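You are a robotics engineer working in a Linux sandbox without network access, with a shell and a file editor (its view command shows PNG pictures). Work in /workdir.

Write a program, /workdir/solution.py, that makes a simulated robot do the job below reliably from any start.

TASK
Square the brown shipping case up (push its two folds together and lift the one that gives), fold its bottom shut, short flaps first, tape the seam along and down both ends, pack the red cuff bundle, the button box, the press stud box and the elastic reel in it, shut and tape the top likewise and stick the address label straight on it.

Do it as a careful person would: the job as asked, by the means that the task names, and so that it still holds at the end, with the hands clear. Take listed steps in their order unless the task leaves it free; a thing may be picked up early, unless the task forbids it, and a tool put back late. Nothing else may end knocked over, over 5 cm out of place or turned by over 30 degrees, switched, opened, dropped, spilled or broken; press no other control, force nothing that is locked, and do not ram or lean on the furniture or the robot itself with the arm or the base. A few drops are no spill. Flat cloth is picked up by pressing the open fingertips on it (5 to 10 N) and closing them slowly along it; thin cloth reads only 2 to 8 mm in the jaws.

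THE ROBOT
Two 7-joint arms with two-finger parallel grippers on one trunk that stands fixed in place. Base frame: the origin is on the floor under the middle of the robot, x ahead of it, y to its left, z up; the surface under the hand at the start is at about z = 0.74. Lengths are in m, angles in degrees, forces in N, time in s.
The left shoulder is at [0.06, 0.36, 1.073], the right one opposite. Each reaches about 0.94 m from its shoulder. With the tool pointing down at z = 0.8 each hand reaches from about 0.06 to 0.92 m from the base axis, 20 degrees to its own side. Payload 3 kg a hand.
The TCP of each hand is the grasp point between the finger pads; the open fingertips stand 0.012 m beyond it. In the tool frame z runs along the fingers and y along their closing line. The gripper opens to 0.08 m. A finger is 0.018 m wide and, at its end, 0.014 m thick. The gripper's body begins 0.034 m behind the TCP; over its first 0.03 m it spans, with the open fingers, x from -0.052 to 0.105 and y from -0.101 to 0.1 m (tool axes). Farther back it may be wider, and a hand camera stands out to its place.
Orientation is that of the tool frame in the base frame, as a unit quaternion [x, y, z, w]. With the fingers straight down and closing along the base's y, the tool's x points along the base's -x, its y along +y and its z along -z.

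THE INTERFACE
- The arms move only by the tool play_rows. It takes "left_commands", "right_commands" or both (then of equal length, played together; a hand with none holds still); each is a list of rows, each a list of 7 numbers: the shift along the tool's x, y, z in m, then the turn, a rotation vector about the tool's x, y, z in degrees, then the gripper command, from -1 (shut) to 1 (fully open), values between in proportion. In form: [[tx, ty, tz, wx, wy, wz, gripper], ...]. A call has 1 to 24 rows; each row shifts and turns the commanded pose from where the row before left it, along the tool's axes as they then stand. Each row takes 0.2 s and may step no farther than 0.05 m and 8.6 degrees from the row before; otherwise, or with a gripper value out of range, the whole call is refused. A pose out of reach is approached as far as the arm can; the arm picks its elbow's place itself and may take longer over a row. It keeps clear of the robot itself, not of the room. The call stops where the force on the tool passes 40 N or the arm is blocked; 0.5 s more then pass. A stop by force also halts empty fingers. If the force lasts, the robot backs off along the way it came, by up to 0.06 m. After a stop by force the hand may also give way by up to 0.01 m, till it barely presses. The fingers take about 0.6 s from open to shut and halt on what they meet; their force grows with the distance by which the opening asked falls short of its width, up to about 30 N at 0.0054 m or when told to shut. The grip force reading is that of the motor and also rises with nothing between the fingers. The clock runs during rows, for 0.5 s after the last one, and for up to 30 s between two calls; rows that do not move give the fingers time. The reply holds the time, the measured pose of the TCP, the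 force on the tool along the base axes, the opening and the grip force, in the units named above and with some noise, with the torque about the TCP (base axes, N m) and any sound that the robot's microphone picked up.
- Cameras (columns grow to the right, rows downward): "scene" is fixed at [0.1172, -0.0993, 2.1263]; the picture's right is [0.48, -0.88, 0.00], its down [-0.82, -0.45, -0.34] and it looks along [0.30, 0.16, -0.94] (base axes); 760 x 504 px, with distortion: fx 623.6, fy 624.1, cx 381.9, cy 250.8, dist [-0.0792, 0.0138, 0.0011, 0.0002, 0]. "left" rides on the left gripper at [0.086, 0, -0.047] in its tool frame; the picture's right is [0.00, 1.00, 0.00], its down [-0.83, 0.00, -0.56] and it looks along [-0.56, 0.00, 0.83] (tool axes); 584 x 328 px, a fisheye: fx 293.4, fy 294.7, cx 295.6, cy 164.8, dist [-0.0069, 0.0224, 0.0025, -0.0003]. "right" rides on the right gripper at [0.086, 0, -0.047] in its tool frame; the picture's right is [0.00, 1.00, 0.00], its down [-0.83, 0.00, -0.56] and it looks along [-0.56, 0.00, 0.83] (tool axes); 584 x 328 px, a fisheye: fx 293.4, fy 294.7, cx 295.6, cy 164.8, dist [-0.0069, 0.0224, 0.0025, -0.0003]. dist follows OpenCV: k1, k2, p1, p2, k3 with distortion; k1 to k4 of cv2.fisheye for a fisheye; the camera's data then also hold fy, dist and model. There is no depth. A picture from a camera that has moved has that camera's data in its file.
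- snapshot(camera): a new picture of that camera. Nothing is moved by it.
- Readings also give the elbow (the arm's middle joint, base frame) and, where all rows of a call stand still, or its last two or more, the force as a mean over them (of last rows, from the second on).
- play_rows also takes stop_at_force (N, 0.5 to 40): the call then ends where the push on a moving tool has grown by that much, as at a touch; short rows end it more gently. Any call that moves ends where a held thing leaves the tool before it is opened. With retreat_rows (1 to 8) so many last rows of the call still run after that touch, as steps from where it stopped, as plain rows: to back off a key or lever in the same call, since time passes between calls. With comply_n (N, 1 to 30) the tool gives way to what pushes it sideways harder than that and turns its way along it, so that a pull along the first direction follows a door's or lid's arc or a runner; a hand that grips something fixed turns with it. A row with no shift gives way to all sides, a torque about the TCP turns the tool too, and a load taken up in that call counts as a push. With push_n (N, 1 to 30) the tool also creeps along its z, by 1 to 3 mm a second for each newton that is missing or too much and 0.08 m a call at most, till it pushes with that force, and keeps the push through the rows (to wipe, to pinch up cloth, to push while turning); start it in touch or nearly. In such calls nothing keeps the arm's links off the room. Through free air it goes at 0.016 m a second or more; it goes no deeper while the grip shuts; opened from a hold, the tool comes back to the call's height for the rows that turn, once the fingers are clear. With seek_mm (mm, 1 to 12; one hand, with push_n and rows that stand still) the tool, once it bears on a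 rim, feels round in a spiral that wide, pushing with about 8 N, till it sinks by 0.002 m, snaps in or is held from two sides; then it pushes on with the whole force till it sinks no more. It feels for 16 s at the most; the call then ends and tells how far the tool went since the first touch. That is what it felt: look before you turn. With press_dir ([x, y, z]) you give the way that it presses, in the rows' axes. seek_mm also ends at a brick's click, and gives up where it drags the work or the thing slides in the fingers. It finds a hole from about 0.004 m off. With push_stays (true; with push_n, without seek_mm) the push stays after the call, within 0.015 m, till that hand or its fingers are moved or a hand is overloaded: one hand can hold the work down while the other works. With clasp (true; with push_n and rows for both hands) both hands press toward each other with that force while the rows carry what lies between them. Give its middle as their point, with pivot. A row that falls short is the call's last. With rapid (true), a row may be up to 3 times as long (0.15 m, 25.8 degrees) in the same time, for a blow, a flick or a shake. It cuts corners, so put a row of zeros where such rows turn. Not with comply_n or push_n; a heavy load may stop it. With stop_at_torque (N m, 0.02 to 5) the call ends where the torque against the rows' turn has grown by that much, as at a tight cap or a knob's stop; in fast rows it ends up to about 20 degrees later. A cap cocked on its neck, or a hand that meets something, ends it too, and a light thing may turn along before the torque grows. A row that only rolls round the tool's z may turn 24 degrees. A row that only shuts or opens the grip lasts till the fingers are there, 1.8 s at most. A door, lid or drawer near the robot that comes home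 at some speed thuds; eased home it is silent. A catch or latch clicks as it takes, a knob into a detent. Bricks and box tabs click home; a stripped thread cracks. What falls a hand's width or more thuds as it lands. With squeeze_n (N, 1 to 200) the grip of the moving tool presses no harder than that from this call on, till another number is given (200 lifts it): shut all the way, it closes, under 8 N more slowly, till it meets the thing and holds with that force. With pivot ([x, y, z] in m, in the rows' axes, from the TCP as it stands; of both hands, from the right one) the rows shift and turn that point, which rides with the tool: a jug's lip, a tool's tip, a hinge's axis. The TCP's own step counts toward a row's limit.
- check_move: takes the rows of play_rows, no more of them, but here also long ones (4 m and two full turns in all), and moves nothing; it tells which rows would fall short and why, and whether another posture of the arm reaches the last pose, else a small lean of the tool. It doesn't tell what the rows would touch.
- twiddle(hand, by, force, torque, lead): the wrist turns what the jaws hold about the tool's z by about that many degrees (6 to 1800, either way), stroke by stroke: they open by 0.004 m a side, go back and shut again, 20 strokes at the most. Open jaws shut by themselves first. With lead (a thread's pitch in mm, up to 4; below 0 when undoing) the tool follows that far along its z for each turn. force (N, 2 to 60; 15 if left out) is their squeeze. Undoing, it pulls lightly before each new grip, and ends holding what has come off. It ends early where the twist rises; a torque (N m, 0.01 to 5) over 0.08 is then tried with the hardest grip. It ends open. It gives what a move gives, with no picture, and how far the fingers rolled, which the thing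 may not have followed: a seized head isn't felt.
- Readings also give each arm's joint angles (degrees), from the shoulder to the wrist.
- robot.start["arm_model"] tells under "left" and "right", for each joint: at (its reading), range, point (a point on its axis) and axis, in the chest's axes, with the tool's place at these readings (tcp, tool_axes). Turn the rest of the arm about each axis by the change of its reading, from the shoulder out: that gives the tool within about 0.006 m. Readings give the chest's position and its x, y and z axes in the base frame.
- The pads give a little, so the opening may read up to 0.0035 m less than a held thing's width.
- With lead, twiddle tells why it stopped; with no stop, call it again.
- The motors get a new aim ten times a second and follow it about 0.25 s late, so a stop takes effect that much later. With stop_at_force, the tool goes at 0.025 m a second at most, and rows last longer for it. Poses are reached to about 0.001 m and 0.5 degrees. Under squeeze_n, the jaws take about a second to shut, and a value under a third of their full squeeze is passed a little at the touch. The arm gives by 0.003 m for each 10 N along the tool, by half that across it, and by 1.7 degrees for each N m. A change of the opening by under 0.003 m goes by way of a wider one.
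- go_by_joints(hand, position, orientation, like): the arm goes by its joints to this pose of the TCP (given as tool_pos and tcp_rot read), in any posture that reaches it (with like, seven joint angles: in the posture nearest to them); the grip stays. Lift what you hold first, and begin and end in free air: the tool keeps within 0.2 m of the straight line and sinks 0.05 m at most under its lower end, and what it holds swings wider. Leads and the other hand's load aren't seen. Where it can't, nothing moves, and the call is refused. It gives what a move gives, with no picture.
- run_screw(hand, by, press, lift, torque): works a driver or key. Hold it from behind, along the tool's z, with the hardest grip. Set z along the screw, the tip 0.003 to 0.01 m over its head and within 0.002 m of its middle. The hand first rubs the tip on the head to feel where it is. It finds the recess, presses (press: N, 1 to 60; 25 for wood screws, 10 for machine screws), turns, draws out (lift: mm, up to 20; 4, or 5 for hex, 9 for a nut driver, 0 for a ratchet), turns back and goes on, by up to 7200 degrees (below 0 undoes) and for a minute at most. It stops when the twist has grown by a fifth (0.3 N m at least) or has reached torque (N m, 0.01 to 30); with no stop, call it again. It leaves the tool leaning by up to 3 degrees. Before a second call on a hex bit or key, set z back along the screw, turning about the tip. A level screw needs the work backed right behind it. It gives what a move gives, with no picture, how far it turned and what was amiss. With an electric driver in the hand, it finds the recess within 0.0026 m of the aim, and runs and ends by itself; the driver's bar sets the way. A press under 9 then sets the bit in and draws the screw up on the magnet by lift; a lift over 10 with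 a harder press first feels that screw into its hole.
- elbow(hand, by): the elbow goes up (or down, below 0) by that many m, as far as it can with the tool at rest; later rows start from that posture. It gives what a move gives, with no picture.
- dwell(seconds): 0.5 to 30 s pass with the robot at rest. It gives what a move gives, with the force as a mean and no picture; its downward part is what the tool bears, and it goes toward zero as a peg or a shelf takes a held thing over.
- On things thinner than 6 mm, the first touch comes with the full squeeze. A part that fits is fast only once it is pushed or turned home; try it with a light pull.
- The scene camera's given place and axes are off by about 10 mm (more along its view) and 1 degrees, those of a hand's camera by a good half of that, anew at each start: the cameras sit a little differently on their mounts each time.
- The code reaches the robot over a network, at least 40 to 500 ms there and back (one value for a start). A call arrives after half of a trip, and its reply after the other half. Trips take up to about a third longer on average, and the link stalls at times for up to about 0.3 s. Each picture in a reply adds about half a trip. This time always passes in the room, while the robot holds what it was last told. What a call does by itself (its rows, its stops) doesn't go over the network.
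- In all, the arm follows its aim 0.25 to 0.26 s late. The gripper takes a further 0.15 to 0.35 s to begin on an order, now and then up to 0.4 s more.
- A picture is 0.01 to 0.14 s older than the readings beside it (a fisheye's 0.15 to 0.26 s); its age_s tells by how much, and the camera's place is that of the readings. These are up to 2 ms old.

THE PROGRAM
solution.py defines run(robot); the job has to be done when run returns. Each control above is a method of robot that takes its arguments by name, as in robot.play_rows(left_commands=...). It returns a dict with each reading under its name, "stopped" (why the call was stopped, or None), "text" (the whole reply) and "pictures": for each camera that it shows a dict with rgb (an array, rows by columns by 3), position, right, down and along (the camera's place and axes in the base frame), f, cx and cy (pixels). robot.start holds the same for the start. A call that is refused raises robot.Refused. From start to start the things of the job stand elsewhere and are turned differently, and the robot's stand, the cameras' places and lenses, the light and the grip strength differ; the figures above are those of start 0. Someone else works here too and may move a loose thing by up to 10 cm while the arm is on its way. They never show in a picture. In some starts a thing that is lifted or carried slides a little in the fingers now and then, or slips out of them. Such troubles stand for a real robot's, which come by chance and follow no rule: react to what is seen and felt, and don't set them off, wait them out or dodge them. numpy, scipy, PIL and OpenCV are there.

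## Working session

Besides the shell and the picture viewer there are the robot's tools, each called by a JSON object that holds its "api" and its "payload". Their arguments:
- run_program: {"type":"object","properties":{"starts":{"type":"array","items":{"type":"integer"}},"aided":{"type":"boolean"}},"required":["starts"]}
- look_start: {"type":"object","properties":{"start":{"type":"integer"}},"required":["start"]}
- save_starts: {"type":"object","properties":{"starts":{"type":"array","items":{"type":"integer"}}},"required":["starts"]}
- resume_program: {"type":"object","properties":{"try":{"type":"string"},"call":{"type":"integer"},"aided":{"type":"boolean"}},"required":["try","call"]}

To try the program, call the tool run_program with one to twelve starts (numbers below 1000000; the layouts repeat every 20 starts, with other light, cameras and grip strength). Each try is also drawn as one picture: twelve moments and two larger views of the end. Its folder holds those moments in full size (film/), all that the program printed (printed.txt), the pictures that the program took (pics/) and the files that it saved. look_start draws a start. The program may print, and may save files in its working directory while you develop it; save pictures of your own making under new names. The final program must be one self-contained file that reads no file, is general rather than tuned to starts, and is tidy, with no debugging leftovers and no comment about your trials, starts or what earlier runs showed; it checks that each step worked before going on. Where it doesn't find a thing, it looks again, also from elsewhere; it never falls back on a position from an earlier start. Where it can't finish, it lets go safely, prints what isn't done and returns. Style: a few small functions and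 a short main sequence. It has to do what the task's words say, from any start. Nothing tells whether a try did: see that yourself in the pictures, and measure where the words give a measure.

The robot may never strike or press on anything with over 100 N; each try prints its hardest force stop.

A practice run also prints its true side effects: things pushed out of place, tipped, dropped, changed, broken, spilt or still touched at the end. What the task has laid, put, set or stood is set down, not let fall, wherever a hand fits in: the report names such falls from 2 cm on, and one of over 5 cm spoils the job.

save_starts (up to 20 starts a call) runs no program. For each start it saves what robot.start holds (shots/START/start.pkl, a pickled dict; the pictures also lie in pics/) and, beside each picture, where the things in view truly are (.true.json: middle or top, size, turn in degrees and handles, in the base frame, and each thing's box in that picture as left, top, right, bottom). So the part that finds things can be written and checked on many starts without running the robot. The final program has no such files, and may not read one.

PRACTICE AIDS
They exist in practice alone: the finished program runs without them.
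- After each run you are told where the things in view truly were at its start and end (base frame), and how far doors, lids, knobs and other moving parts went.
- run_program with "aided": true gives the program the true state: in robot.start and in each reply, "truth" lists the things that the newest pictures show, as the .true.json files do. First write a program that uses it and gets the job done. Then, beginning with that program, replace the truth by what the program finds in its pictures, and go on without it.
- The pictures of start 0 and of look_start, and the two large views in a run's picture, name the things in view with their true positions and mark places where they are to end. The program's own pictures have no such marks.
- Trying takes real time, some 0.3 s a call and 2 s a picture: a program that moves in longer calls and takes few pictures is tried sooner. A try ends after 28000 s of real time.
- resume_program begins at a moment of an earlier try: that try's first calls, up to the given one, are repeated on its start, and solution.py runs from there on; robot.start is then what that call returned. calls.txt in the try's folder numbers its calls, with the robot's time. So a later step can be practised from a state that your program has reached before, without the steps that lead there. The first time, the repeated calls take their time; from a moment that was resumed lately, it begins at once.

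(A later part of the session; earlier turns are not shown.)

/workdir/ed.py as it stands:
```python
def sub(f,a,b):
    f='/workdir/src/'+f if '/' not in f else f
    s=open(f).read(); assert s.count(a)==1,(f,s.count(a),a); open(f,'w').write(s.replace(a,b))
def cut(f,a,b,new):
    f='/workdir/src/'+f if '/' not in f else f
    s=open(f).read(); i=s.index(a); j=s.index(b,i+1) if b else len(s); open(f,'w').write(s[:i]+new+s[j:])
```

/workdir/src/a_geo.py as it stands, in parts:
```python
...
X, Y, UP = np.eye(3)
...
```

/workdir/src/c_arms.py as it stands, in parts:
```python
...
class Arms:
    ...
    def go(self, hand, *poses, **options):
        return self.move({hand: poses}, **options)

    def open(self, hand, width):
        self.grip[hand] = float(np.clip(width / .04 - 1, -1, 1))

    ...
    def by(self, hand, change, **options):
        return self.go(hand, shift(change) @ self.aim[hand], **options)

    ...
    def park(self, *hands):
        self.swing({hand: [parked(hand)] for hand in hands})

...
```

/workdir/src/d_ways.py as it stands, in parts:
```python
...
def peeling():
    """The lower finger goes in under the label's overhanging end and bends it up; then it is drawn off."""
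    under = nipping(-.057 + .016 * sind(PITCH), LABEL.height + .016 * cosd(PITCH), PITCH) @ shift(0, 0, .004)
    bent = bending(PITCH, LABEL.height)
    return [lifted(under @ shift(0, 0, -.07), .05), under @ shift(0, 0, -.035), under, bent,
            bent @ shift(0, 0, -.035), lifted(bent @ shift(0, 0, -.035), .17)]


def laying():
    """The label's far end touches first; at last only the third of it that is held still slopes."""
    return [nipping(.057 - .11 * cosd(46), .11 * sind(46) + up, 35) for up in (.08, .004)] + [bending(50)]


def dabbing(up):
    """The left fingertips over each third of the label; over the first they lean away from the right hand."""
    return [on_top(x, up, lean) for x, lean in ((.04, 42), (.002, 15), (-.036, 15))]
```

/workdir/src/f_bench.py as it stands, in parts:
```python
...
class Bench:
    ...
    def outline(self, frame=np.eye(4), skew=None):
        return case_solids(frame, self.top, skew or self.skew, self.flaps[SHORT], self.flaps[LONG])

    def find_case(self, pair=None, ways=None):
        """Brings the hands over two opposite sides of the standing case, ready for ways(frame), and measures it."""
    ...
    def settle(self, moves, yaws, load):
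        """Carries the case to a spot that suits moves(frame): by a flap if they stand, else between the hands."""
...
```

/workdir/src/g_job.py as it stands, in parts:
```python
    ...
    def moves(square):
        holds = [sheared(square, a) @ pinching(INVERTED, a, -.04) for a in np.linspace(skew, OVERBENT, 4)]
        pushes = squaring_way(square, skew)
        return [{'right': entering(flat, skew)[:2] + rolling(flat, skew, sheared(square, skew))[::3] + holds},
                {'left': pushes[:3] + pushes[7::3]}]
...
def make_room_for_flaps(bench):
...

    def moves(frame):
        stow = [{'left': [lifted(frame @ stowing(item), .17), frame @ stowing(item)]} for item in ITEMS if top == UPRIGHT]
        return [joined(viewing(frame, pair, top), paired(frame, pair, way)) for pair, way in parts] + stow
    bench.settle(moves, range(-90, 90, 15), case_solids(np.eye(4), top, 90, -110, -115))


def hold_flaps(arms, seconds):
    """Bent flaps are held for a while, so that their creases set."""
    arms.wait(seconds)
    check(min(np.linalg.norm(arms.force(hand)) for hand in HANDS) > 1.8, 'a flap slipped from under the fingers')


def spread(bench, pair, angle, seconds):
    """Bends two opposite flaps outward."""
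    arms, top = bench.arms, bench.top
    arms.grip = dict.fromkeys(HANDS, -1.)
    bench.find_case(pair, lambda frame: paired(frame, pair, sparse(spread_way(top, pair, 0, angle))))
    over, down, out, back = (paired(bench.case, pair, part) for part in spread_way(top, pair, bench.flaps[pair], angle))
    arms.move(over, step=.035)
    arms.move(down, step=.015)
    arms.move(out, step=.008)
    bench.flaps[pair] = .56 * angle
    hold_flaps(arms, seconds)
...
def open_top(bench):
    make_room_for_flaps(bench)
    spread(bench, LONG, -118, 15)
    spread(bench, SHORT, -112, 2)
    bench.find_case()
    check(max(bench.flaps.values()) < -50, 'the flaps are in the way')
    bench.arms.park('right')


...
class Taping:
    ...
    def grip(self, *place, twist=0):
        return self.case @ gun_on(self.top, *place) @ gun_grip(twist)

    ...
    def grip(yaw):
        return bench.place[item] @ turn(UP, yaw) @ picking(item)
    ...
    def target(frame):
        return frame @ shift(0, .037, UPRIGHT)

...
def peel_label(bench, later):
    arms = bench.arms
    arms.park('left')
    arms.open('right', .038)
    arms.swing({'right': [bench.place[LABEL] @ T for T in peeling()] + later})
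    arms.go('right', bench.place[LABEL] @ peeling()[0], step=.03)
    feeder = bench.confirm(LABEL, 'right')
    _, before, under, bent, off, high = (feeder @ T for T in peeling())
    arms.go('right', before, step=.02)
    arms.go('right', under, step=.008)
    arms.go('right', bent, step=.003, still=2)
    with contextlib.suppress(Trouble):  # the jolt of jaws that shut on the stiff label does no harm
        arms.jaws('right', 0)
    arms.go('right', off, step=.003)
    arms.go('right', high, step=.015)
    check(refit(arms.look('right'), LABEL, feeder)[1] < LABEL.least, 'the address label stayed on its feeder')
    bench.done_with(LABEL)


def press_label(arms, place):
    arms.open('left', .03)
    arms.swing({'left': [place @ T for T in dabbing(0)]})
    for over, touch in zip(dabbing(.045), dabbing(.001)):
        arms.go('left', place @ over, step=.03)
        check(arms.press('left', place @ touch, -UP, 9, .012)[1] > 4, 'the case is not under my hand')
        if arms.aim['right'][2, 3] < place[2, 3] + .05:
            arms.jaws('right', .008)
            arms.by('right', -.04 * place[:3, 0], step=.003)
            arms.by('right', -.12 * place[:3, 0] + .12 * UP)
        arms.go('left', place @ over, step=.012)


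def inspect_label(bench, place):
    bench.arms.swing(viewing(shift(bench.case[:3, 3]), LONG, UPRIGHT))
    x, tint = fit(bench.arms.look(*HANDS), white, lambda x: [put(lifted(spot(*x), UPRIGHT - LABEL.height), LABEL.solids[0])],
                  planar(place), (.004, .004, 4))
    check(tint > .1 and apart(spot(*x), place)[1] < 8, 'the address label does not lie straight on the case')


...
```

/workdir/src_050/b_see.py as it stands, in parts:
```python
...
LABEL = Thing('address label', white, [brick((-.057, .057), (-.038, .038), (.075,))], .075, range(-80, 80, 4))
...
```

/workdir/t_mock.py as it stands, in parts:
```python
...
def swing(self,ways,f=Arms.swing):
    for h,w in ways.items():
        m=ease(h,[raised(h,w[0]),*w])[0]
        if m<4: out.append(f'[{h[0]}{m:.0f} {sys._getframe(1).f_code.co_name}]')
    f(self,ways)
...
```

```bash
cd /workdir && cat runs/052_start70/log.txt; ./show 052_start70 20 50 260 | grep -v snap; sleep 200; cat /tmp/mock.txt
```

```text
  refit address label tint 0.93 [-0.0008  0.0007  0.125 ]
  refit address label tint -0.95 [ 0.0716  0.0853 46.25  ]
in tool [0.0011 0.0063 0.0515]
21 41s peel_label:1562 r [ .64 -.315 .85 ] F[1. 1.1 .3] T.05 g.0382 m35
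22 43s peel_label:1563 r [ .66 -.317 .822] F[-.2 -.2 .4] T.01 g.0382 m35
23 46s peel_label:1564 r [ .662 -.317 .842] F[ .8 -.6 -1. ] T.04 g.0382 m33
24 48s jaws:489 r [ .663 -.318 .842] F[ 3.9 -.5 .4] T.09 g.0003 m33
25 51s peel_label:1567 r [ .641 -.316 .871] F[-.2 .8 -.4] T.04 g.0003 m32
26 54s peel_label:1568 r [ .643 -.315 1.042] F[-.1 .6 .3] T.04 g.0003 m36
27 55s peel_label:1569 r [ .643 -.315 1.042] F[.3 .1 .9] T.04 g.0003 m36
29 60s peel_test:1762 r [ .539 -.058 1.033] F[ .4 -.7 -.3] T.04 g.0003 m1
30 68s peel_test:1763 r [ .534 -.08 .9 ] F[-.7 .6 .8] T.03 g.0003 m26
31 71s by_joints:525 l [.556 .005 1.11 ] F[-.5 -.7 -.8] T.07 g.0801 m63
32 73s peel_test:1766 l [.558 .006 .934] F[-.5 -.4 1.1] T.05 g.0306 m57
33 74s peel_test:1767 l [.557 .007 .889] F[-.7 .6 -.2] T.02 g.0306 m57
34 76s peel_test:1768 l [.557 .007 .889] F[ .3 .6 -.1] T.04 g.0306 m57 r [ .534 -.08 .9 ] F[ . -.7 -1. ] T.02 g.0003 m26
38 77s peel_test:1770 l [.556 .002 .889] F[-.1 -.6 -1.1] T.05 g.0306 m57
39 79s peel_test:1770 l [ .554 -.004 .889] F[ .1 -1.1 .2] T.04 g.0306 m58
40 80s peel_test:1770 l [ .552 -.008 .889] F[-.1 .6 -.4] T.06 g.0306 m58
41 81s peel_test:1770 l [ .551 -.013 .889] F[-.1 -.1 . ] T.03 g.0306 m58
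42 82s peel_test:1770 l [ .55 -.018 .889] F[ .5 .3 -.7] T.03 g.0306 m58
43 84s peel_test:1770 l [ .548 -.023 .889] F[ .1 . -.3] T.02 g.0306 m58
0 | rais (0.47,-0.01,-86)9 (0.47,-0.01,-86)16 (0.55,-0.03,-105)13 (0.55,-0.03,-105)16 | fold (0.59,0.00,60)11 | tape (0.61,0.06,-180)8 | turn (0.55,-0.08,0)10 | open (0.55,-0.04,-30)8 | pack <h0/abel:3> | pack <h0/ gun:5> | tape (0.61,0.06,-180)10 | labe (0.59,0.08,15)11 t 1101 calls 430
1 | rais (0.49,-0.02,-90)9 (0.49,-0.02,-90)16 (0.59,-0.06,-105)13 (0.59,-0.06,-105)16 | fold (0.56,-0.00,60)11 | tape (0.62,0.06,-180)7 | turn (0.52,-0.08,15)10 | open (0.55,-0.08,56)5 | pack <h0/abel:3> | pack <h0/ gun:5> | tape (0.62,0.06,-180)9 | labe (0.60,0.04,15)11 t 1104 calls 430
2 | rais (0.43,0.09,-90)7 (0.43,0.09,-90)16 (0.55,0.13,-105)9 (0.51,0.08,-105)11 | fold (0.55,0.08,30)11 | tape (0.63,0.04,-180)6 | turn (0.55,0.00,-15)11 | open (0.50,0.04,26)5 | pack <h0/abel:2 h0/ gun:8> | pack <h0/ gun:5> | tape (0.61,0.04,-180)9 | labe (0.55,0.00,15)11 NEAR r body -3 rise:518 t 1106 calls 430
3 | rais (0.51,-0.03,-90)8 (0.51,-0.03,-90)16 (0.63,-0.05,-90)14 (0.63,-0.05,-90)16 | fold (0.60,-0.04,-45)11 | tape (0.62,0.04,-180)7 | turn (0.56,0.00,15)11 | open (0.52,-0.04,-15)10 | pack <h0/abel:3> | pack <h0/ gun:5> | tape (0.60,0.04,-180)8 | labe (0.60,0.04,15)12 t 1103 calls 430
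4 | rais (0.56,-0.03,-106)10 (0.54,-0.03,-105)10 (0.51,-0.06,-105)7 | fold (0.55,-0.06,-30)10 | tape (0.64,-0.06,165)1 <ease0r:6 h0/body:6 h1/body:6> NEAR r body -1 roll:1411 | turn (0.55,-0.10,-30)10 | open (0.52,-0.06,-15)6 | pack <h0/abel:3 h0/ gun:8> | pack <h0/ gun:5> | tape (0.63,-0.00,173)8 | labe (0.55,-0.06,15)10 NEAR r body -3 rise:518 t 1084 calls 422
5 | rais (0.44,-0.06,-94)-2 <h0/ gun:5 h0/ gun:6> (0.44,-0.06,-94)3 (0.54,-0.04,-90)6 (0.59,-0.05,-90)4 | fold (0.51,-0.06,-15)10 | tape (0.59,-0.02,169)-23 <load/flet:0 ease0r:1 h0/body:1> [r1 take_gun] NEAR r body -6 roll:1411 | turn (0.55,-0.06,-15)11 | open (0.52,-0.12,60)-0 <ease2r:6 elbow1:7> | pack <h0/abel:3> | pack <h0/ gun:5> | tape (0.59,-0.07,-165)-15 <h0/ gun:2 h1/ gun:2 ease0r:3> [r2 take_gun] NEAR r body -2 roll:1411 | labe (0.55,-0.06,15)12 NEAR r body -3 rise:518 t 1102 calls 431
6 | rais (0.44,0.08,-90)9 (0.44,0.08,-90)16 (0.54,0.04,-90)14 (0.54,0.04,-90)16 | fold (0.55,-0.01,60)11 | tape (0.61,0.07,-180)8 | turn (0.63,0.07,-15)11 | open (0.55,0.03,-60)8 | pack <h0/abel:3> | pack <h0/ gun:5> | tape (0.61,0.05,-180)10 | labe (0.59,0.07,15)11 t 1103 calls 430
7 | rais (0.50,-0.23,-105)6 (0.50,-0.23,-105)16 (0.62,-0.18,-105)4 (0.62,-0.21,-105)5 | fold (0.60,-0.17,-30)10 | tape (0.67,-0.17,173)-23 <load/flet:0 ease0r:1 ease1r:2> [r1 take_gun] NEAR r body -5 roll:1411 | turn (0.56,-0.29,-15)10 | open (0.52,-0.22,-34)2 <h2/abel:7 ease0r:8 h3/abel:8> | pack <h0/abel:3> | tape (0.66,-0.20,176)-18 <load/flet:2 h0/body:2 h1/body:2> [r3 take_gun] NEAR r body -4 roll:1411 | labe (0.52,-0.17,45)6 NEAR r body -51 rise:518 t 1109 calls 430
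8 | rais (0.54,0.14,-64)9 (0.54,0.14,-64)16 (0.54,0.14,-64)16 (0.53,0.07,-90)11 | fold (0.57,-0.01,-60)10 | tape (0.61,0.07,-180)8 | turn (0.61,0.07,15)12 | open (0.57,0.07,30)11 | pack <h0/abel:3 h0/ gun:8> | pack <h0/ gun:4> | tape (0.61,0.07,-180)11 | labe (0.61,0.07,15)12 t 1094 calls 430
9 | rais (0.59,0.19,-105)9 (0.59,0.19,-105)16 (0.59,0.17,-105)14 (0.51,0.10,-105)11 | fold (0.59,0.06,45)10 | tape (0.61,0.08,-180)10 | turn (0.59,0.10,-15)11 | open (0.51,0.06,22)8 | pack <h0/abel:3 h0/ gun:8> | pack <h0/ gun:4> | tape (0.63,0.06,-180)7 | labe (0.59,0.06,15)11 t 1097 calls 430
10 | rais (0.41,-0.03,-67)10 (0.41,-0.03,-67)16 (0.54,-0.04,-113)9 (0.54,-0.04,-113)11 | fold (0.54,-0.09,-30)7 | tape (0.59,0.04,176)-7 <load/flet:4 load/tray:5 h0/body:7> NEAR r body 4 roll:1411 | turn (0.54,-0.05,-15)11 | open (0.49,-0.07,-26)3 | pack <h0/abel:3> | pack <h0/ gun:5> | tape (0.59,0.04,173)-0 <load/tray:6 load/flet:7 h0/body:7> NEAR r body 4 roll:1411 | labe (0.54,-0.01,15)11 NEAR r body -11 rise:518 t 1106 calls 431
11 | rais (0.54,-0.08,-111)6 (0.54,-0.08,-111)12 (0.62,-0.08,-105)14 (0.62,-0.08,-105)16 | fold (0.59,-0.12,-45)10 | tape (0.65,-0.06,165)2 | turn (0.65,-0.06,-15)16 | open (0.51,-0.08,-15)8 | pack <h0/abel:3> | pack <h0/ gun:4> | tape (0.63,-0.04,165)7 | labe (0.55,-0.04,15)11 t 1083 calls 421
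12 | rais (0.52,0.09,-75)7 (0.52,0.09,-75)16 (0.52,0.09,-75)16 (0.52,0.10,-90)12 | fold (0.56,0.10,30)10 | tape (0.60,0.06,-180)8 | turn (0.60,0.06,0)16 | open (0.60,0.10,45)11 | pack <h0/abel:4> | tape (0.60,0.10,-180)11 | labe (0.60,0.10,0)16 ARMS-33:label ARMS-34:label ARMS-35:label ARMS-36:label ARMS-37:label ARMS-37:label t 1061 calls 412
13 | rais (0.57,-0.02,-105)1 <> (0.57,-0.02,-105)10 (0.57,-0.04,-105)14 (0.61,-0.06,-105)12 | fold (0.61,-0.02,45)11 | tape (0.61,0.06,-180)7 | turn (0.61,-0.10,-15)8 | open (0.61,-0.06,-45)7 | pack <h0/abel:3> | tape (0.69,-0.02,165)8 | labe (0.61,0.02,15)10 t 1105 calls 431
14 | rais (0.48,0.10,-57)6 (0.48,0.10,-57)13 (0.50,0.08,-75)14 (0.51,0.05,-90)11 | fold (0.59,0.01,60)10 | tape (0.61,0.07,-180)8 | turn (0.63,0.09,-15)11 | open (0.55,0.05,-60)7 | pack <h0/abel:3 h0/ gun:8> | pack <h0/ gun:5> | tape (0.63,0.05,-180)10 | labe (0.59,0.05,15)11 t 1099 calls 430
15 | rais (0.52,0.04,-101)16 (0.54,0.04,-101)14 (0.54,0.04,-101)16 | fold (0.56,0.06,30)11 | tape (0.60,0.06,-180)8 | turn (0.60,0.06,0)15 | open (0.52,0.06,15)11 | pack <h0/abel:3 h0/ gun:8> | pack <h0/ gun:5> | tape (0.60,0.06,-180)9 | labe (0.60,0.06,0)14 t 1043 calls 404
16 | rais (0.52,0.17,-93)9 (0.54,0.11,-93)14 (0.52,0.09,-90)12 | fold (0.56,0.01,-60)10 | tape (0.60,0.09,-180)8 | turn (0.56,0.05,0)11 | open (0.56,0.05,45)8 | pack <h0/abel:4> | pack <h0/ gun:5> | tape (0.60,0.05,-180)9 | labe (0.56,0.05,15)11 t 1082 calls 422
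17 | rais (0.39,0.06,-88)-0 <h0/ gun:6 h0/tray:7> (0.39,0.06,-88)6 (0.51,0.06,-88)7 (0.55,0.03,-97)5 NEAR l tray 1 work:1145 | fold (0.50,-0.06,-15)9 | tape (0.58,0.08,-172)2 | turn (0.54,0.06,-15)11 | open (0.54,-0.01,56)3 | pack <h0/abel:3> | pack <h0/ gun:5> | tape (0.58,0.08,-172)2 | labe (0.58,0.08,7)12 t 1084 calls 422
18 | rais (0.51,-0.11,-90)9 (0.51,-0.11,-90)16 (0.59,-0.11,-105)7 (0.60,-0.16,-105)7 | fold (0.60,-0.12,-45)10 | tape (0.68,-0.06,165)5 | turn (0.60,-0.24,-15)10 | open (0.52,-0.10,-15)4 | pack <h0/abel:2> | pack <h0/ gun:5 h0/ box:5> | tape (0.68,-0.08,176)7 | labe (0.56,-0.08,15)10 t 1105 calls 430
19 | rais (0.66,-0.02,-90)10 (0.66,-0.02,-90)16 (0.66,-0.02,-90)16 (0.62,-0.02,-90)12 | fold (0.62,-0.02,45)11 | tape (0.62,0.06,-180)8 | turn (0.62,0.02,30)11 | open (0.62,-0.02,45)11 | pack <h0/abel:3 h0/ gun:8> | pack <h0/ gun:5> | tape (0.62,0.06,-180)10 | labe (0.62,0.06,15)12 t 1099 calls 430
```

```bash
cd /workdir && python - <<'E'
from ed import *
cut('g_job.py',"    def moves(frame):\n        return [{'right': [bench.place[LABEL]","    arms.go('right', bench.place[LABEL] @ peeling()[0]",'''    def moves(frame):
        over, touch, down, *dabs = (target(frame) @ T for T in laying() + dabbing(0))
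        return [{'right': [over, touch, down]}, {'left': dabs}, {'right': [down], 'left': dabs[:1]}]
    if LABEL in bench.sought:
        bench.settle(moves, range(15, 136, 15), bench.outline())
        bench.find_case()
        peel_label(bench)
    if arms.grip['right'] == -1:
        over, *lay = (target(bench.case) @ T for T in laying())
        arms.swing({'right': [over, *lay]})
        arms.go('right', over, step=.025)
        arms.go('right', *lay, step=.006, swivel=3)
    press_label(arms, target(bench.case))
    inspect_label(bench, target(bench.case))


def peel_label(bench):
    arms = bench.arms
    arms.park('left')
    arms.open('right', .038)
    arms.swing({'right': [bench.place[LABEL] @ T for T in peeling()]})
''')
sub('g_job.py',"            arms.by('right', -.12 * place[:3, 0] + .12 * UP)\n","            arms.park('right')\n")
E
./mock '(2,7,12,13,15,19)' | sed -e 's/.*| labe/labe/'; ./mk
```

```text
labe (0.55,0.00,15)11 t 1112 calls 433
labe (0.56,-0.25,135)6 t 1115 calls 433
labe (0.60,0.10,15)12 t 1085 calls 424
labe (0.61,0.02,15)10 t 1110 calls 434
labe (0.60,0.06,15)12 t 1068 calls 416
labe (0.62,0.06,15)12 t 1103 calls 433
1757 lines
```

{"api": "run_program", "payload": {"starts": [84,85,87,90,91,97,98,82,92,93,80,81], "aided": true}}

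```text
start 84: the program ran to its end; ended at 1246 s after 532 calls; force stops 0; side effects: none; picture: runs/053_start84/film.png
truly, at the start (base frame, m): brown shipping case middle [0.559, -0.027, 0.742], turned -106.0 degrees; red cuff bundle middle [0.593, 0.218, 0.762], turned 156.0 degrees; brown shipping case inside top [0.516, -0.014, 0.818], turned -106.0 degrees; button box middle [0.65, 0.333, 0.762], turned -120.0 degrees; press stud box middle [0.574, 0.37, 0.764], turned -112.0 degrees; elastic reel middle [0.513, 0.25, 0.766], turned 154.0 degrees; address label middle [0.716, -0.269, 0.815], turned -69.0 degrees; brown shipping case back wall middle [0.517, -0.171, 0.751], turned to 178.0 degrees (shut 90.0, open 0.0); brown shipping case back top flap middle [0.602, -0.196, 0.751], turned to 0.0 degrees (shut 90.0, open 0.0); brown shipping case back bottom flap middle [0.431, -0.146, 0.751], turned to 0.0 degrees (shut 90.0, open 0.0); grey trims tray middle [0.581, 0.289, 0.748], turned 154.0 degrees; brown shipping case left wall middle [0.568, 0.007, 0.748], turned to 2.0 degrees (shut 90.0, open 0.0); brown shipping case front top flap middle [0.644, -0.052, 0.742], turned to 0.0 degrees (shut 90.0, open 0.0); brown shipping case left top flap middle [0.65, -0.017, 0.748], turned to 0.0 degrees (shut 90.0, open 0.0); brown shipping case front bottom flap middle [0.473, -0.002, 0.742], turned to 0.0 degrees (shut 90.0, open 0.0); brown shipping case left bottom flap middle [0.487, 0.031, 0.748], turned to 0.0 degrees (shut 90.0, open 0.0)
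truly, at the end (base frame, m): brown shipping case middle [0.568, -0.138, 0.792], turned -165.0 degrees; address label middle [0.543, -0.026, 0.845], turned -76.0 degrees; red tape gun middle [0.512, -0.456, 0.769], turned -1.0 degrees; grey trims tray middle [0.581, 0.289, 0.748], turned 154.0 degrees; brown shipping case front top flap middle [0.558, -0.101, 0.843], turned to 90.1 degrees (shut 90.0, open 0.0)
truly, parts that move: brown shipping case back wall turns from 90 (shut) to 0 (open) degrees: 178 at the start, 45 to 178 on the way, 90.1 at the end; brown shipping case back top flap turns from 90 (shut) to 0 (open) degrees: 0 at the start, -117.9 to 90.3 on the way, 90.1 at the end; brown shipping case back bottom flap turns from 90 (shut) to 0 (open) degrees: 0 at the start, -102.9 to 90.3 on the way, 90 at the end; brown shipping case left wall turns from 90 (shut) to 0 (open) degrees: 2 at the start, 2 to 135 on the way, 89.9 at the end; brown shipping case front top flap turns from 90 (shut) to 0 (open) degrees: 0 at the start, -114.1 to 90.3 on the way, 90.1 at the end; brown shipping case left top flap turns from 90 (shut) to 0 (open) degrees: 0 at the start, -110.6 to 136.5 on the way, 89.8 at the end; brown shipping case front bottom flap turns from 90 (shut) to 0 (open) degrees: 0 at the start, -105.8 to 90.3 on the way, 90 at the end; brown shipping case left bottom flap turns from 90 (shut) to 0 (open) degrees: 0 at the start, 0 to 139.6 on the way, 89.7 at the end
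The case is packed, taped and labelled.

start 85: the program ran to its end; ended at 844 s after 373 calls; force stops 1, the hardest at 40 N; side effects: none; picture: runs/053_start85/film.png
truly, at the start (base frame, m): brown shipping case middle [0.459, -0.061, 0.742], turned -95.0 degrees; red cuff bundle middle [0.417, 0.316, 0.762], turned -4.0 degrees; brown shipping case inside top [0.414, -0.057, 0.818], turned -95.0 degrees; button box middle [0.403, 0.189, 0.762], turned 80.0 degrees; press stud box middle [0.488, 0.18, 0.764], turned 88.0 degrees; elastic reel middle [0.503, 0.314, 0.766], turned -6.0 degrees; address label middle [0.744, -0.197, 0.815], turned -90.0 degrees; grey trims tray middle [0.452, 0.254, 0.748], turned -6.0 degrees; brown shipping case back top flap middle [0.535, -0.218, 0.751], turned to 0.0 degrees (shut 90.0, open 0.0); label feeder middle [0.77, -0.197, 0.777], turned -90.0 degrees; shipping case leaflet middle [0.774, 0.165, 0.873], turned -82.0 degrees; brown shipping case back wall middle [0.447, -0.21, 0.751], turned to 178.0 degrees (shut 90.0, open 0.0); red tape gun middle [0.535, -0.403, 0.769], turned -6.0 degrees; brown shipping case front top flap middle [0.547, -0.068, 0.742], turned to 0.0 degrees (shut 90.0, open 0.0); brown shipping case left wall middle [0.461, -0.026, 0.748], turned to 2.0 degrees (shut 90.0, open 0.0); brown shipping case left top flap middle [0.546, -0.033, 0.748], turned to 0.0 degrees (shut 90.0, open 0.0)
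truly, at the end (base frame, m): brown shipping case middle [0.587, -0.154, 0.792], turned -120.0 degrees; red cuff bundle middle [0.488, 0.064, 0.796], turned -88.0 degrees; brown shipping case inside top [0.521, -0.116, 0.748], turned -120.0 degrees; button box middle [0.364, 0.195, 0.762], turned 70.0 degrees; press stud box middle [0.446, 0.172, 0.764], turned 78.0 degrees; elastic reel middle [0.484, 0.302, 0.766], turned -16.0 degrees; address label middle [0.744, -0.197, 0.815], turned -90.0 degrees; brown shipping case right top flap middle [0.448, -0.242, 0.857], turned to -62.0 degrees (shut 90.0, open 0.0); red tape gun middle [0.534, -0.405, 0.769], turned -6.0 degrees; brown shipping case front top flap middle [0.618, -0.172, 0.856], turned to -69.7 degrees (shut 90.0, open 0.0); brown shipping case right wall middle [0.464, -0.213, 0.792], turned to 89.8 degrees (shut 90.0, open 0.0); grey trims tray middle [0.424, 0.251, 0.748], turned -16.0 degrees
truly, parts that move: brown shipping case back top flap turns from 90 (shut) to 0 (open) degrees: 0 at the start, -116.8 to 1.7 on the way, -70.1 at the end; brown shipping case back wall turns from 90 (shut) to 0 (open) degrees: 178 at the start, 45 to 178 on the way, 90.2 at the end; brown shipping case front top flap turns from 90 (shut) to 0 (open) degrees: 0 at the start, -117.2 to 12.5 on the way, -69.7 at the end; brown shipping case left wall turns from 90 (shut) to 0 (open) degrees: 2 at the start, 2 to 135 on the way, 89.8 at the end; brown shipping case left top flap turns from 90 (shut) to 0 (open) degrees: 0 at the start, -111.3 to 0 on the way, -62.5 at the end; brown shipping case back bottom flap turns from 90 (shut) to 0 (open) degrees: 0 at the start, -103.3 to 90.3 on the way, 90 at the end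; brown shipping case front bottom flap turns from 90 (shut) to 0 (open) degrees: 0 at the start, -106 to 90.3 on the way, 90 at the end; brown shipping case left bottom flap turns from 90 (shut) to 0 (open) degrees: 0 at the start, 0 to 142.3 on the way, 89.7 at the end
Trying to pack the red cuff bundle: the red cuff bundle is not where I saw it
Trying to pack the red cuff bundle: a pose was out of reach
Trying to pack the red cuff bundle: stopped in row 6 (left hand): the force on the tool passed its limit at 40 N (the readings are from after the stop); the commanded pose is now the measured one
Not done: pack the red cuff bundle, pack the button box, pack the press stud box, pack the elastic reel, fold the top shut, tape the top, stick the address label on

start 87: the program ran to its end; ended at 1403 s after 619 calls; force stops 0; side effects: parcel label is still touched; picture: runs/053_start87/film.png
truly, at the start (base frame, m): brown shipping case middle [0.504, -0.179, 0.742], turned -78.0 degrees; red cuff bundle middle [0.62, 0.134, 0.762], turned -101.0 degrees; brown shipping case inside top [0.461, -0.189, 0.818], turned -78.0 degrees; button box middle [0.495, 0.162, 0.762], turned -17.0 degrees; press stud box middle [0.476, 0.08, 0.764], turned -9.0 degrees; elastic reel middle [0.607, 0.048, 0.766], turned -103.0 degrees; address label middle [0.788, -0.35, 0.815], turned -97.0 degrees; brown shipping case back bottom flap middle [0.45, -0.345, 0.751], turned to 0.0 degrees (shut 90.0, open 0.0); brown shipping case back wall middle [0.537, -0.326, 0.751], turned to 178.0 degrees (shut 90.0, open 0.0); brown shipping case front bottom flap middle [0.418, -0.199, 0.742], turned to 0.0 degrees (shut 90.0, open 0.0); grey trims tray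 middle [0.554, 0.106, 0.748], turned -103.0 degrees; brown shipping case back top flap middle [0.623, -0.307, 0.751], turned to 0.0 degrees (shut 90.0, open 0.0); brown shipping case left bottom flap middle [0.414, -0.163, 0.748], turned to 0.0 degrees (shut 90.0, open 0.0); brown shipping case left wall middle [0.497, -0.145, 0.748], turned to 2.0 degrees (shut 90.0, open 0.0); brown shipping case front top flap middle [0.591, -0.16, 0.742], turned to 0.0 degrees (shut 90.0, open 0.0); brown shipping case left top flap middle [0.58, -0.127, 0.748], turned to 0.0 degrees (shut 90.0, open 0.0)
truly, at the end (base frame, m): brown shipping case middle [0.559, -0.225, 0.792], turned -165.0 degrees; address label middle [0.5, -0.42, 1.088], turned 180.0 degrees; brown shipping case front top flap middle [0.549, -0.189, 0.843], turned to 90.2 degrees (shut 90.0, open 0.0); brown shipping case right top flap middle [0.468, -0.171, 0.839], turned to 89.9 degrees (shut 90.0, open 0.0); red tape gun middle [0.61, -0.564, 0.769], turned 13.0 degrees; brown shipping case back top flap middle [0.529, -0.114, 0.843], turned to 90.2 degrees (shut 90.0, open 0.0); brown shipping case right wall middle [0.431, -0.18, 0.792], turned to 89.9 degrees (shut 90.0, open 0.0); brown shipping case left top flap middle [0.61, -0.132, 0.839], turned to 89.9 degrees (shut 90.0, open 0.0)
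truly, parts that move: brown shipping case back bottom flap turns from 90 (shut) to 0 (open) degrees: 0 at the start, -102.2 to 90.3 on the way, 90 at the end; brown shipping case back wall turns from 90 (shut) to 0 (open) degrees: 178 at the start, 45 to 178 on the way, 90.1 at the end; brown shipping case front bottom flap turns from 90 (shut) to 0 (open) degrees: 0 at the start, -105.7 to 90.3 on the way, 90 at the end; brown shipping case back top flap turns from 90 (shut) to 0 (open) degrees: 0 at the start, -114.3 to 90.3 on the way, 90.2 at the end; brown shipping case left bottom flap turns from 90 (shut) to 0 (open) degrees: 0 at the start, 0 to 140.6 on the way, 89.7 at the end; brown shipping case left wall turns from 90 (shut) to 0 (open) degrees: 2 at the start, 2 to 135 on the way, 89.9 at the end; brown shipping case front top flap turns from 90 (shut) to 0 (open) degrees: 0 at the start, -115.9 to 90.3 on the way, 90.2 at the end; brown shipping case left top flap turns from 90 (shut) to 0 (open) degrees: 0 at the start, -110.4 to 136.5 on the way, 89.9 at the end
Trying to tape the bottom: stopped in row 8 (right hand): the held thing left the tool; the commanded pose is now the measured one
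Trying to pack the button box: a pose was out of reach
Trying to stick the address label on: a pose was out of reach
Trying to stick the address label on: a pose was out of reach
Trying to stick the address label on: a pose was out of reach
Not done: stick the address label on

start 90: the program ran to its end; ended at 1241 s after 539 calls; force stops 0; side effects: none; picture: runs/053_start90/film.png
truly, at the start (base frame, m): brown shipping case middle [0.432, -0.054, 0.742], turned -67.0 degrees; red cuff bundle middle [0.519, 0.288, 0.762], turned -114.0 degrees; brown shipping case inside top [0.391, -0.071, 0.818], turned -67.0 degrees; button box middle [0.404, 0.344, 0.762], turned -30.0 degrees; press stud box middle [0.367, 0.267, 0.764], turned -22.0 degrees; elastic reel middle [0.488, 0.208, 0.766], turned -116.0 degrees; address label middle [0.702, -0.321, 0.815], turned -95.0 degrees; brown shipping case back top flap middle [0.572, -0.157, 0.751], turned to 0.0 degrees (shut 90.0, open 0.0); grey trims tray middle [0.449, 0.276, 0.748], turned -116.0 degrees; brown shipping case back wall middle [0.49, -0.192, 0.751], turned to 178.0 degrees (shut 90.0, open 0.0); brown shipping case front top flap middle [0.513, -0.019, 0.742], turned to 0.0 degrees (shut 90.0, open 0.0); brown shipping case left top flap middle [0.496, 0.012, 0.748], turned to 0.0 degrees (shut 90.0, open 0.0); brown shipping case back bottom flap middle [0.409, -0.226, 0.751], turned to 0.0 degrees (shut 90.0, open 0.0); brown shipping case left wall middle [0.418, -0.021, 0.748], turned to 2.0 degrees (shut 90.0, open 0.0); label feeder middle [0.727, -0.323, 0.777], turned -95.0 degrees; shipping case leaflet middle [0.819, 0.039, 0.873], turned -100.0 degrees
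truly, at the end (base frame, m): brown shipping case middle [0.556, -0.095, 0.792], turned -165.0 degrees; address label middle [0.534, 0.015, 0.845], turned -75.0 degrees; red tape gun middle [0.481, -0.512, 0.769], turned 4.0 degrees; grey trims tray middle [0.449, 0.276, 0.748], turned -116.0 degrees; label feeder middle [0.727, -0.323, 0.777], turned -95.0 degrees
truly, parts that move: brown shipping case back top flap turns from 90 (shut) to 0 (open) degrees: 0 at the start, -114.9 to 90.3 on the way, 90.1 at the end; brown shipping case back wall turns from 90 (shut) to 0 (open) degrees: 178 at the start, 45 to 178 on the way, 90.1 at the end; brown shipping case front top flap turns from 90 (shut) to 0 (open) degrees: 0 at the start, -115.9 to 90.3 on the way, 90.1 at the end; brown shipping case left top flap turns from 90 (shut) to 0 (open) degrees: 0 at the start, -111.1 to 136.5 on the way, 89.8 at the end; brown shipping case back bottom flap turns from 90 (shut) to 0 (open) degrees: 0 at the start, -102.7 to 90.3 on the way, 90 at the end; brown shipping case left wall turns from 90 (shut) to 0 (open) degrees: 2 at the start, 2 to 135 on the way, 89.9 at the end; brown shipping case front bottom flap turns from 90 (shut) to 0 (open) degrees: 0 at the start, -106.2 to 90.3 on the way, 90 at the end; brown shipping case left bottom flap turns from 90 (shut) to 0 (open) degrees: 0 at the start, 0 to 139.1 on the way, 89.7 at the end
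The case is packed, taped and labelled.

start 91: the program ran to its end; ended at 1302 s after 626 calls; force stops 2, the hardest at 40 N; side effects: none; picture: runs/053_start91/film.png
truly, at the start (base frame, m): brown shipping case middle [0.567, -0.063, 0.742], turned -104.0 degrees; red cuff bundle middle [0.58, 0.327, 0.762], turned -37.0 degrees; brown shipping case inside top [0.523, -0.052, 0.818], turned -104.0 degrees; button box middle [0.5, 0.227, 0.762], turned 47.0 degrees; press stud box middle [0.566, 0.174, 0.764], turned 55.0 degrees; elastic reel middle [0.651, 0.279, 0.766], turned -39.0 degrees; address label middle [0.808, -0.303, 0.815], turned -85.0 degrees; brown shipping case back wall middle [0.53, -0.209, 0.751], turned to 178.0 degrees (shut 90.0, open 0.0); brown shipping case back top flap middle [0.617, -0.23, 0.751], turned to 0.0 degrees (shut 90.0, open 0.0); brown shipping case back bottom flap middle [0.444, -0.187, 0.751], turned to 0.0 degrees (shut 90.0, open 0.0); brown shipping case front top flap middle [0.653, -0.085, 0.742], turned to 0.0 degrees (shut 90.0, open 0.0); grey trims tray middle [0.576, 0.256, 0.748], turned -39.0 degrees; brown shipping case left wall middle [0.575, -0.029, 0.748], turned to 2.0 degrees (shut 90.0, open 0.0); brown shipping case left top flap middle [0.657, -0.05, 0.748], turned to 0.0 degrees (shut 90.0, open 0.0); brown shipping case front bottom flap middle [0.48, -0.042, 0.742], turned to 0.0 degrees (shut 90.0, open 0.0); brown shipping case left bottom flap middle [0.493, -0.009, 0.748], turned to 0.0 degrees (shut 90.0, open 0.0)
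truly, at the end (base frame, m): brown shipping case middle [0.615, -0.082, 0.792], turned -165.0 degrees; address label middle [0.593, 0.031, 0.845], turned -74.0 degrees; red tape gun middle [0.571, -0.469, 0.769], turned 10.0 degrees; grey trims tray middle [0.571, 0.263, 0.748], turned -40.0 degrees
truly, parts that move: brown shipping case back wall turns from 90 (shut) to 0 (open) degrees: 178 at the start, 50.6 to 178 on the way, 90.1 at the end; brown shipping case back top flap turns from 90 (shut) to 0 (open) degrees: 0 at the start, -113.9 to 90.3 on the way, 90.1 at the end; brown shipping case back bottom flap turns from 90 (shut) to 0 (open) degrees: 0 at the start, -103 to 90.3 on the way, 90 at the end; brown shipping case front top flap turns from 90 (shut) to 0 (open) degrees: 0 at the start, -118.6 to 90.3 on the way, 90.1 at the end; brown shipping case left wall turns from 90 (shut) to 0 (open) degrees: 2 at the start, 2 to 129.4 on the way, 89.9 at the end; brown shipping case left top flap turns from 90 (shut) to 0 (open) degrees: 0 at the start, -110.8 to 136.4 on the way, 89.8 at the end; brown shipping case front bottom flap turns from 90 (shut) to 0 (open) degrees: 0 at the start, -105.7 to 90.3 on the way, 90 at the end; brown shipping case left bottom flap turns from 90 (shut) to 0 (open) degrees: 0 at the start, 0 to 140.9 on the way, 89.7 at the end
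Trying to tape the bottom: stopped in row 1 (right hand): the force on the tool passed its limit at 40 N (the readings are from after the stop); the commanded pose is now the measured one
Trying to tape the bottom: stopped in row 1 (right hand): the force on the tool passed its limit at 40 N (the readings are from after the stop); the commanded pose is now the measured one
The case is packed, taped and labelled.

start 97: the program ran to its end; ended at 705 s after 334 calls; force stops 0; side effects: trims cuffs is still touched; picture: runs/053_start97/film.png
truly, at the start (base frame, m): brown shipping case middle [0.414, 0.015, 0.742], turned -87.0 degrees; red cuff bundle middle [0.425, 0.416, 0.762], turned -11.0 degrees; brown shipping case inside top [0.37, 0.013, 0.818], turned -87.0 degrees; button box middle [0.396, 0.291, 0.762], turned 73.0 degrees; press stud box middle [0.479, 0.272, 0.764], turned 81.0 degrees; elastic reel middle [0.51, 0.404, 0.766], turned -13.0 degrees; address label middle [0.746, -0.107, 0.815], turned -119.0 degrees; brown shipping case back top flap middle [0.51, -0.131, 0.751], turned to 0.0 degrees (shut 90.0, open 0.0); grey trims tray middle [0.453, 0.35, 0.748], turned -13.0 degrees; brown shipping case back wall middle [0.422, -0.135, 0.751], turned to 178.0 degrees (shut 90.0, open 0.0); brown shipping case front top flap middle [0.503, 0.019, 0.742], turned to 0.0 degrees (shut 90.0, open 0.0); brown shipping case left top flap middle [0.498, 0.054, 0.748], turned to 0.0 degrees (shut 90.0, open 0.0); brown shipping case left wall middle [0.413, 0.05, 0.748], turned to 2.0 degrees (shut 90.0, open 0.0); brown shipping case back bottom flap middle [0.333, -0.139, 0.751], turned to 0.0 degrees (shut 90.0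, open 0.0); brown shipping case front bottom flap middle [0.326, 0.011, 0.742], turned to 0.0 degrees (shut 90.0, open 0.0); brown shipping case left bottom flap middle [0.328, 0.046, 0.748], turned to 0.0 degrees (shut 90.0, open 0.0)
truly, at the end (base frame, m): brown shipping case middle [0.607, -0.052, 0.792], turned -124.0 degrees; red cuff bundle middle [0.568, 0.063, 1.093], turned -125.0 degrees; brown shipping case inside top [0.543, -0.008, 0.748], turned -124.0 degrees; button box middle [0.359, 0.306, 0.762], turned 64.0 degrees; press stud box middle [0.438, 0.274, 0.764], turned 72.0 degrees; elastic reel middle [0.49, 0.399, 0.766], turned -22.0 degrees; address label middle [0.746, -0.107, 0.815], turned -119.0 degrees; brown shipping case left top flap middle [0.625, 0.112, 0.857], turned to -62.1 degrees (shut 90.0, open 0.0); brown shipping case back top flap middle [0.45, 0.055, 0.856], turned to -69.4 degrees (shut 90.0, open 0.0); brown shipping case front top flap middle [0.636, -0.072, 0.856], turned to -69.5 degrees (shut 90.0, open 0.0); brown shipping case left wall middle [0.606, 0.084, 0.792], turned to 89.8 degrees (shut 90.0, open 0.0); brown shipping case back wall middle [0.48, 0.035, 0.792], turned to 90.2 degrees (shut 90.0, open 0.0); brown shipping case right top flap middle [0.461, -0.129, 0.857], turned to -62.6 degrees (shut 90.0, open 0.0); brown shipping case left bottom flap middle [0.585, 0.052, 0.745], turned to 89.7 degrees (shut 90.0, open 0.0); brown shipping case right wall middle [0.48, -0.101, 0.792], turned to 89.8 degrees (shut 90.0, open 0.0); brown shipping case back bottom flap middle [0.511, 0.013, 0.742], turned to 90.0 degrees (shut 90.0, open 0.0)
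truly, parts that move: brown shipping case back top flap turns from 90 (shut) to 0 (open) degrees: 0 at the start, -116 to 1.4 on the way, -69.4 at the end; brown shipping case back wall turns from 90 (shut) to 0 (open) degrees: 178 at the start, 45 to 178 on the way, 90.2 at the end; brown shipping case front top flap turns from 90 (shut) to 0 (open) degrees: 0 at the start, -116.2 to 3.3 on the way, -69.5 at the end; brown shipping case left top flap turns from 90 (shut) to 0 (open) degrees: 0 at the start, -111 to 0 on the way, -62.1 at the end; brown shipping case left wall turns from 90 (shut) to 0 (open) degrees: 2 at the start, 2 to 135 on the way, 89.8 at the end; brown shipping case back bottom flap turns from 90 (shut) to 0 (open) degrees: 0 at the start, -102.8 to 90.3 on the way, 90 at the end; brown shipping case front bottom flap turns from 90 (shut) to 0 (open) degrees: 0 at the start, -105.5 to 90.3 on the way, 90 at the end; brown shipping case left bottom flap turns from 90 (shut) to 0 (open) degrees: 0 at the start, 0 to 139.7 on the way, 89.7 at the end
Trying to pack the red cuff bundle: the red cuff bundle is not where I saw it
Trying to pack the red cuff bundle: a pose was out of reach
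Trying to pack the red cuff bundle: a pose was out of reach
Not done: pack the red cuff bundle, pack the button box, pack the press stud box, pack the elastic reel, fold the top shut, tape the top, stick the address label on

start 98: the program ran to its end; ended at 1513 s after 671 calls; force stops 0; side effects: none; picture: runs/053_start98/film.png
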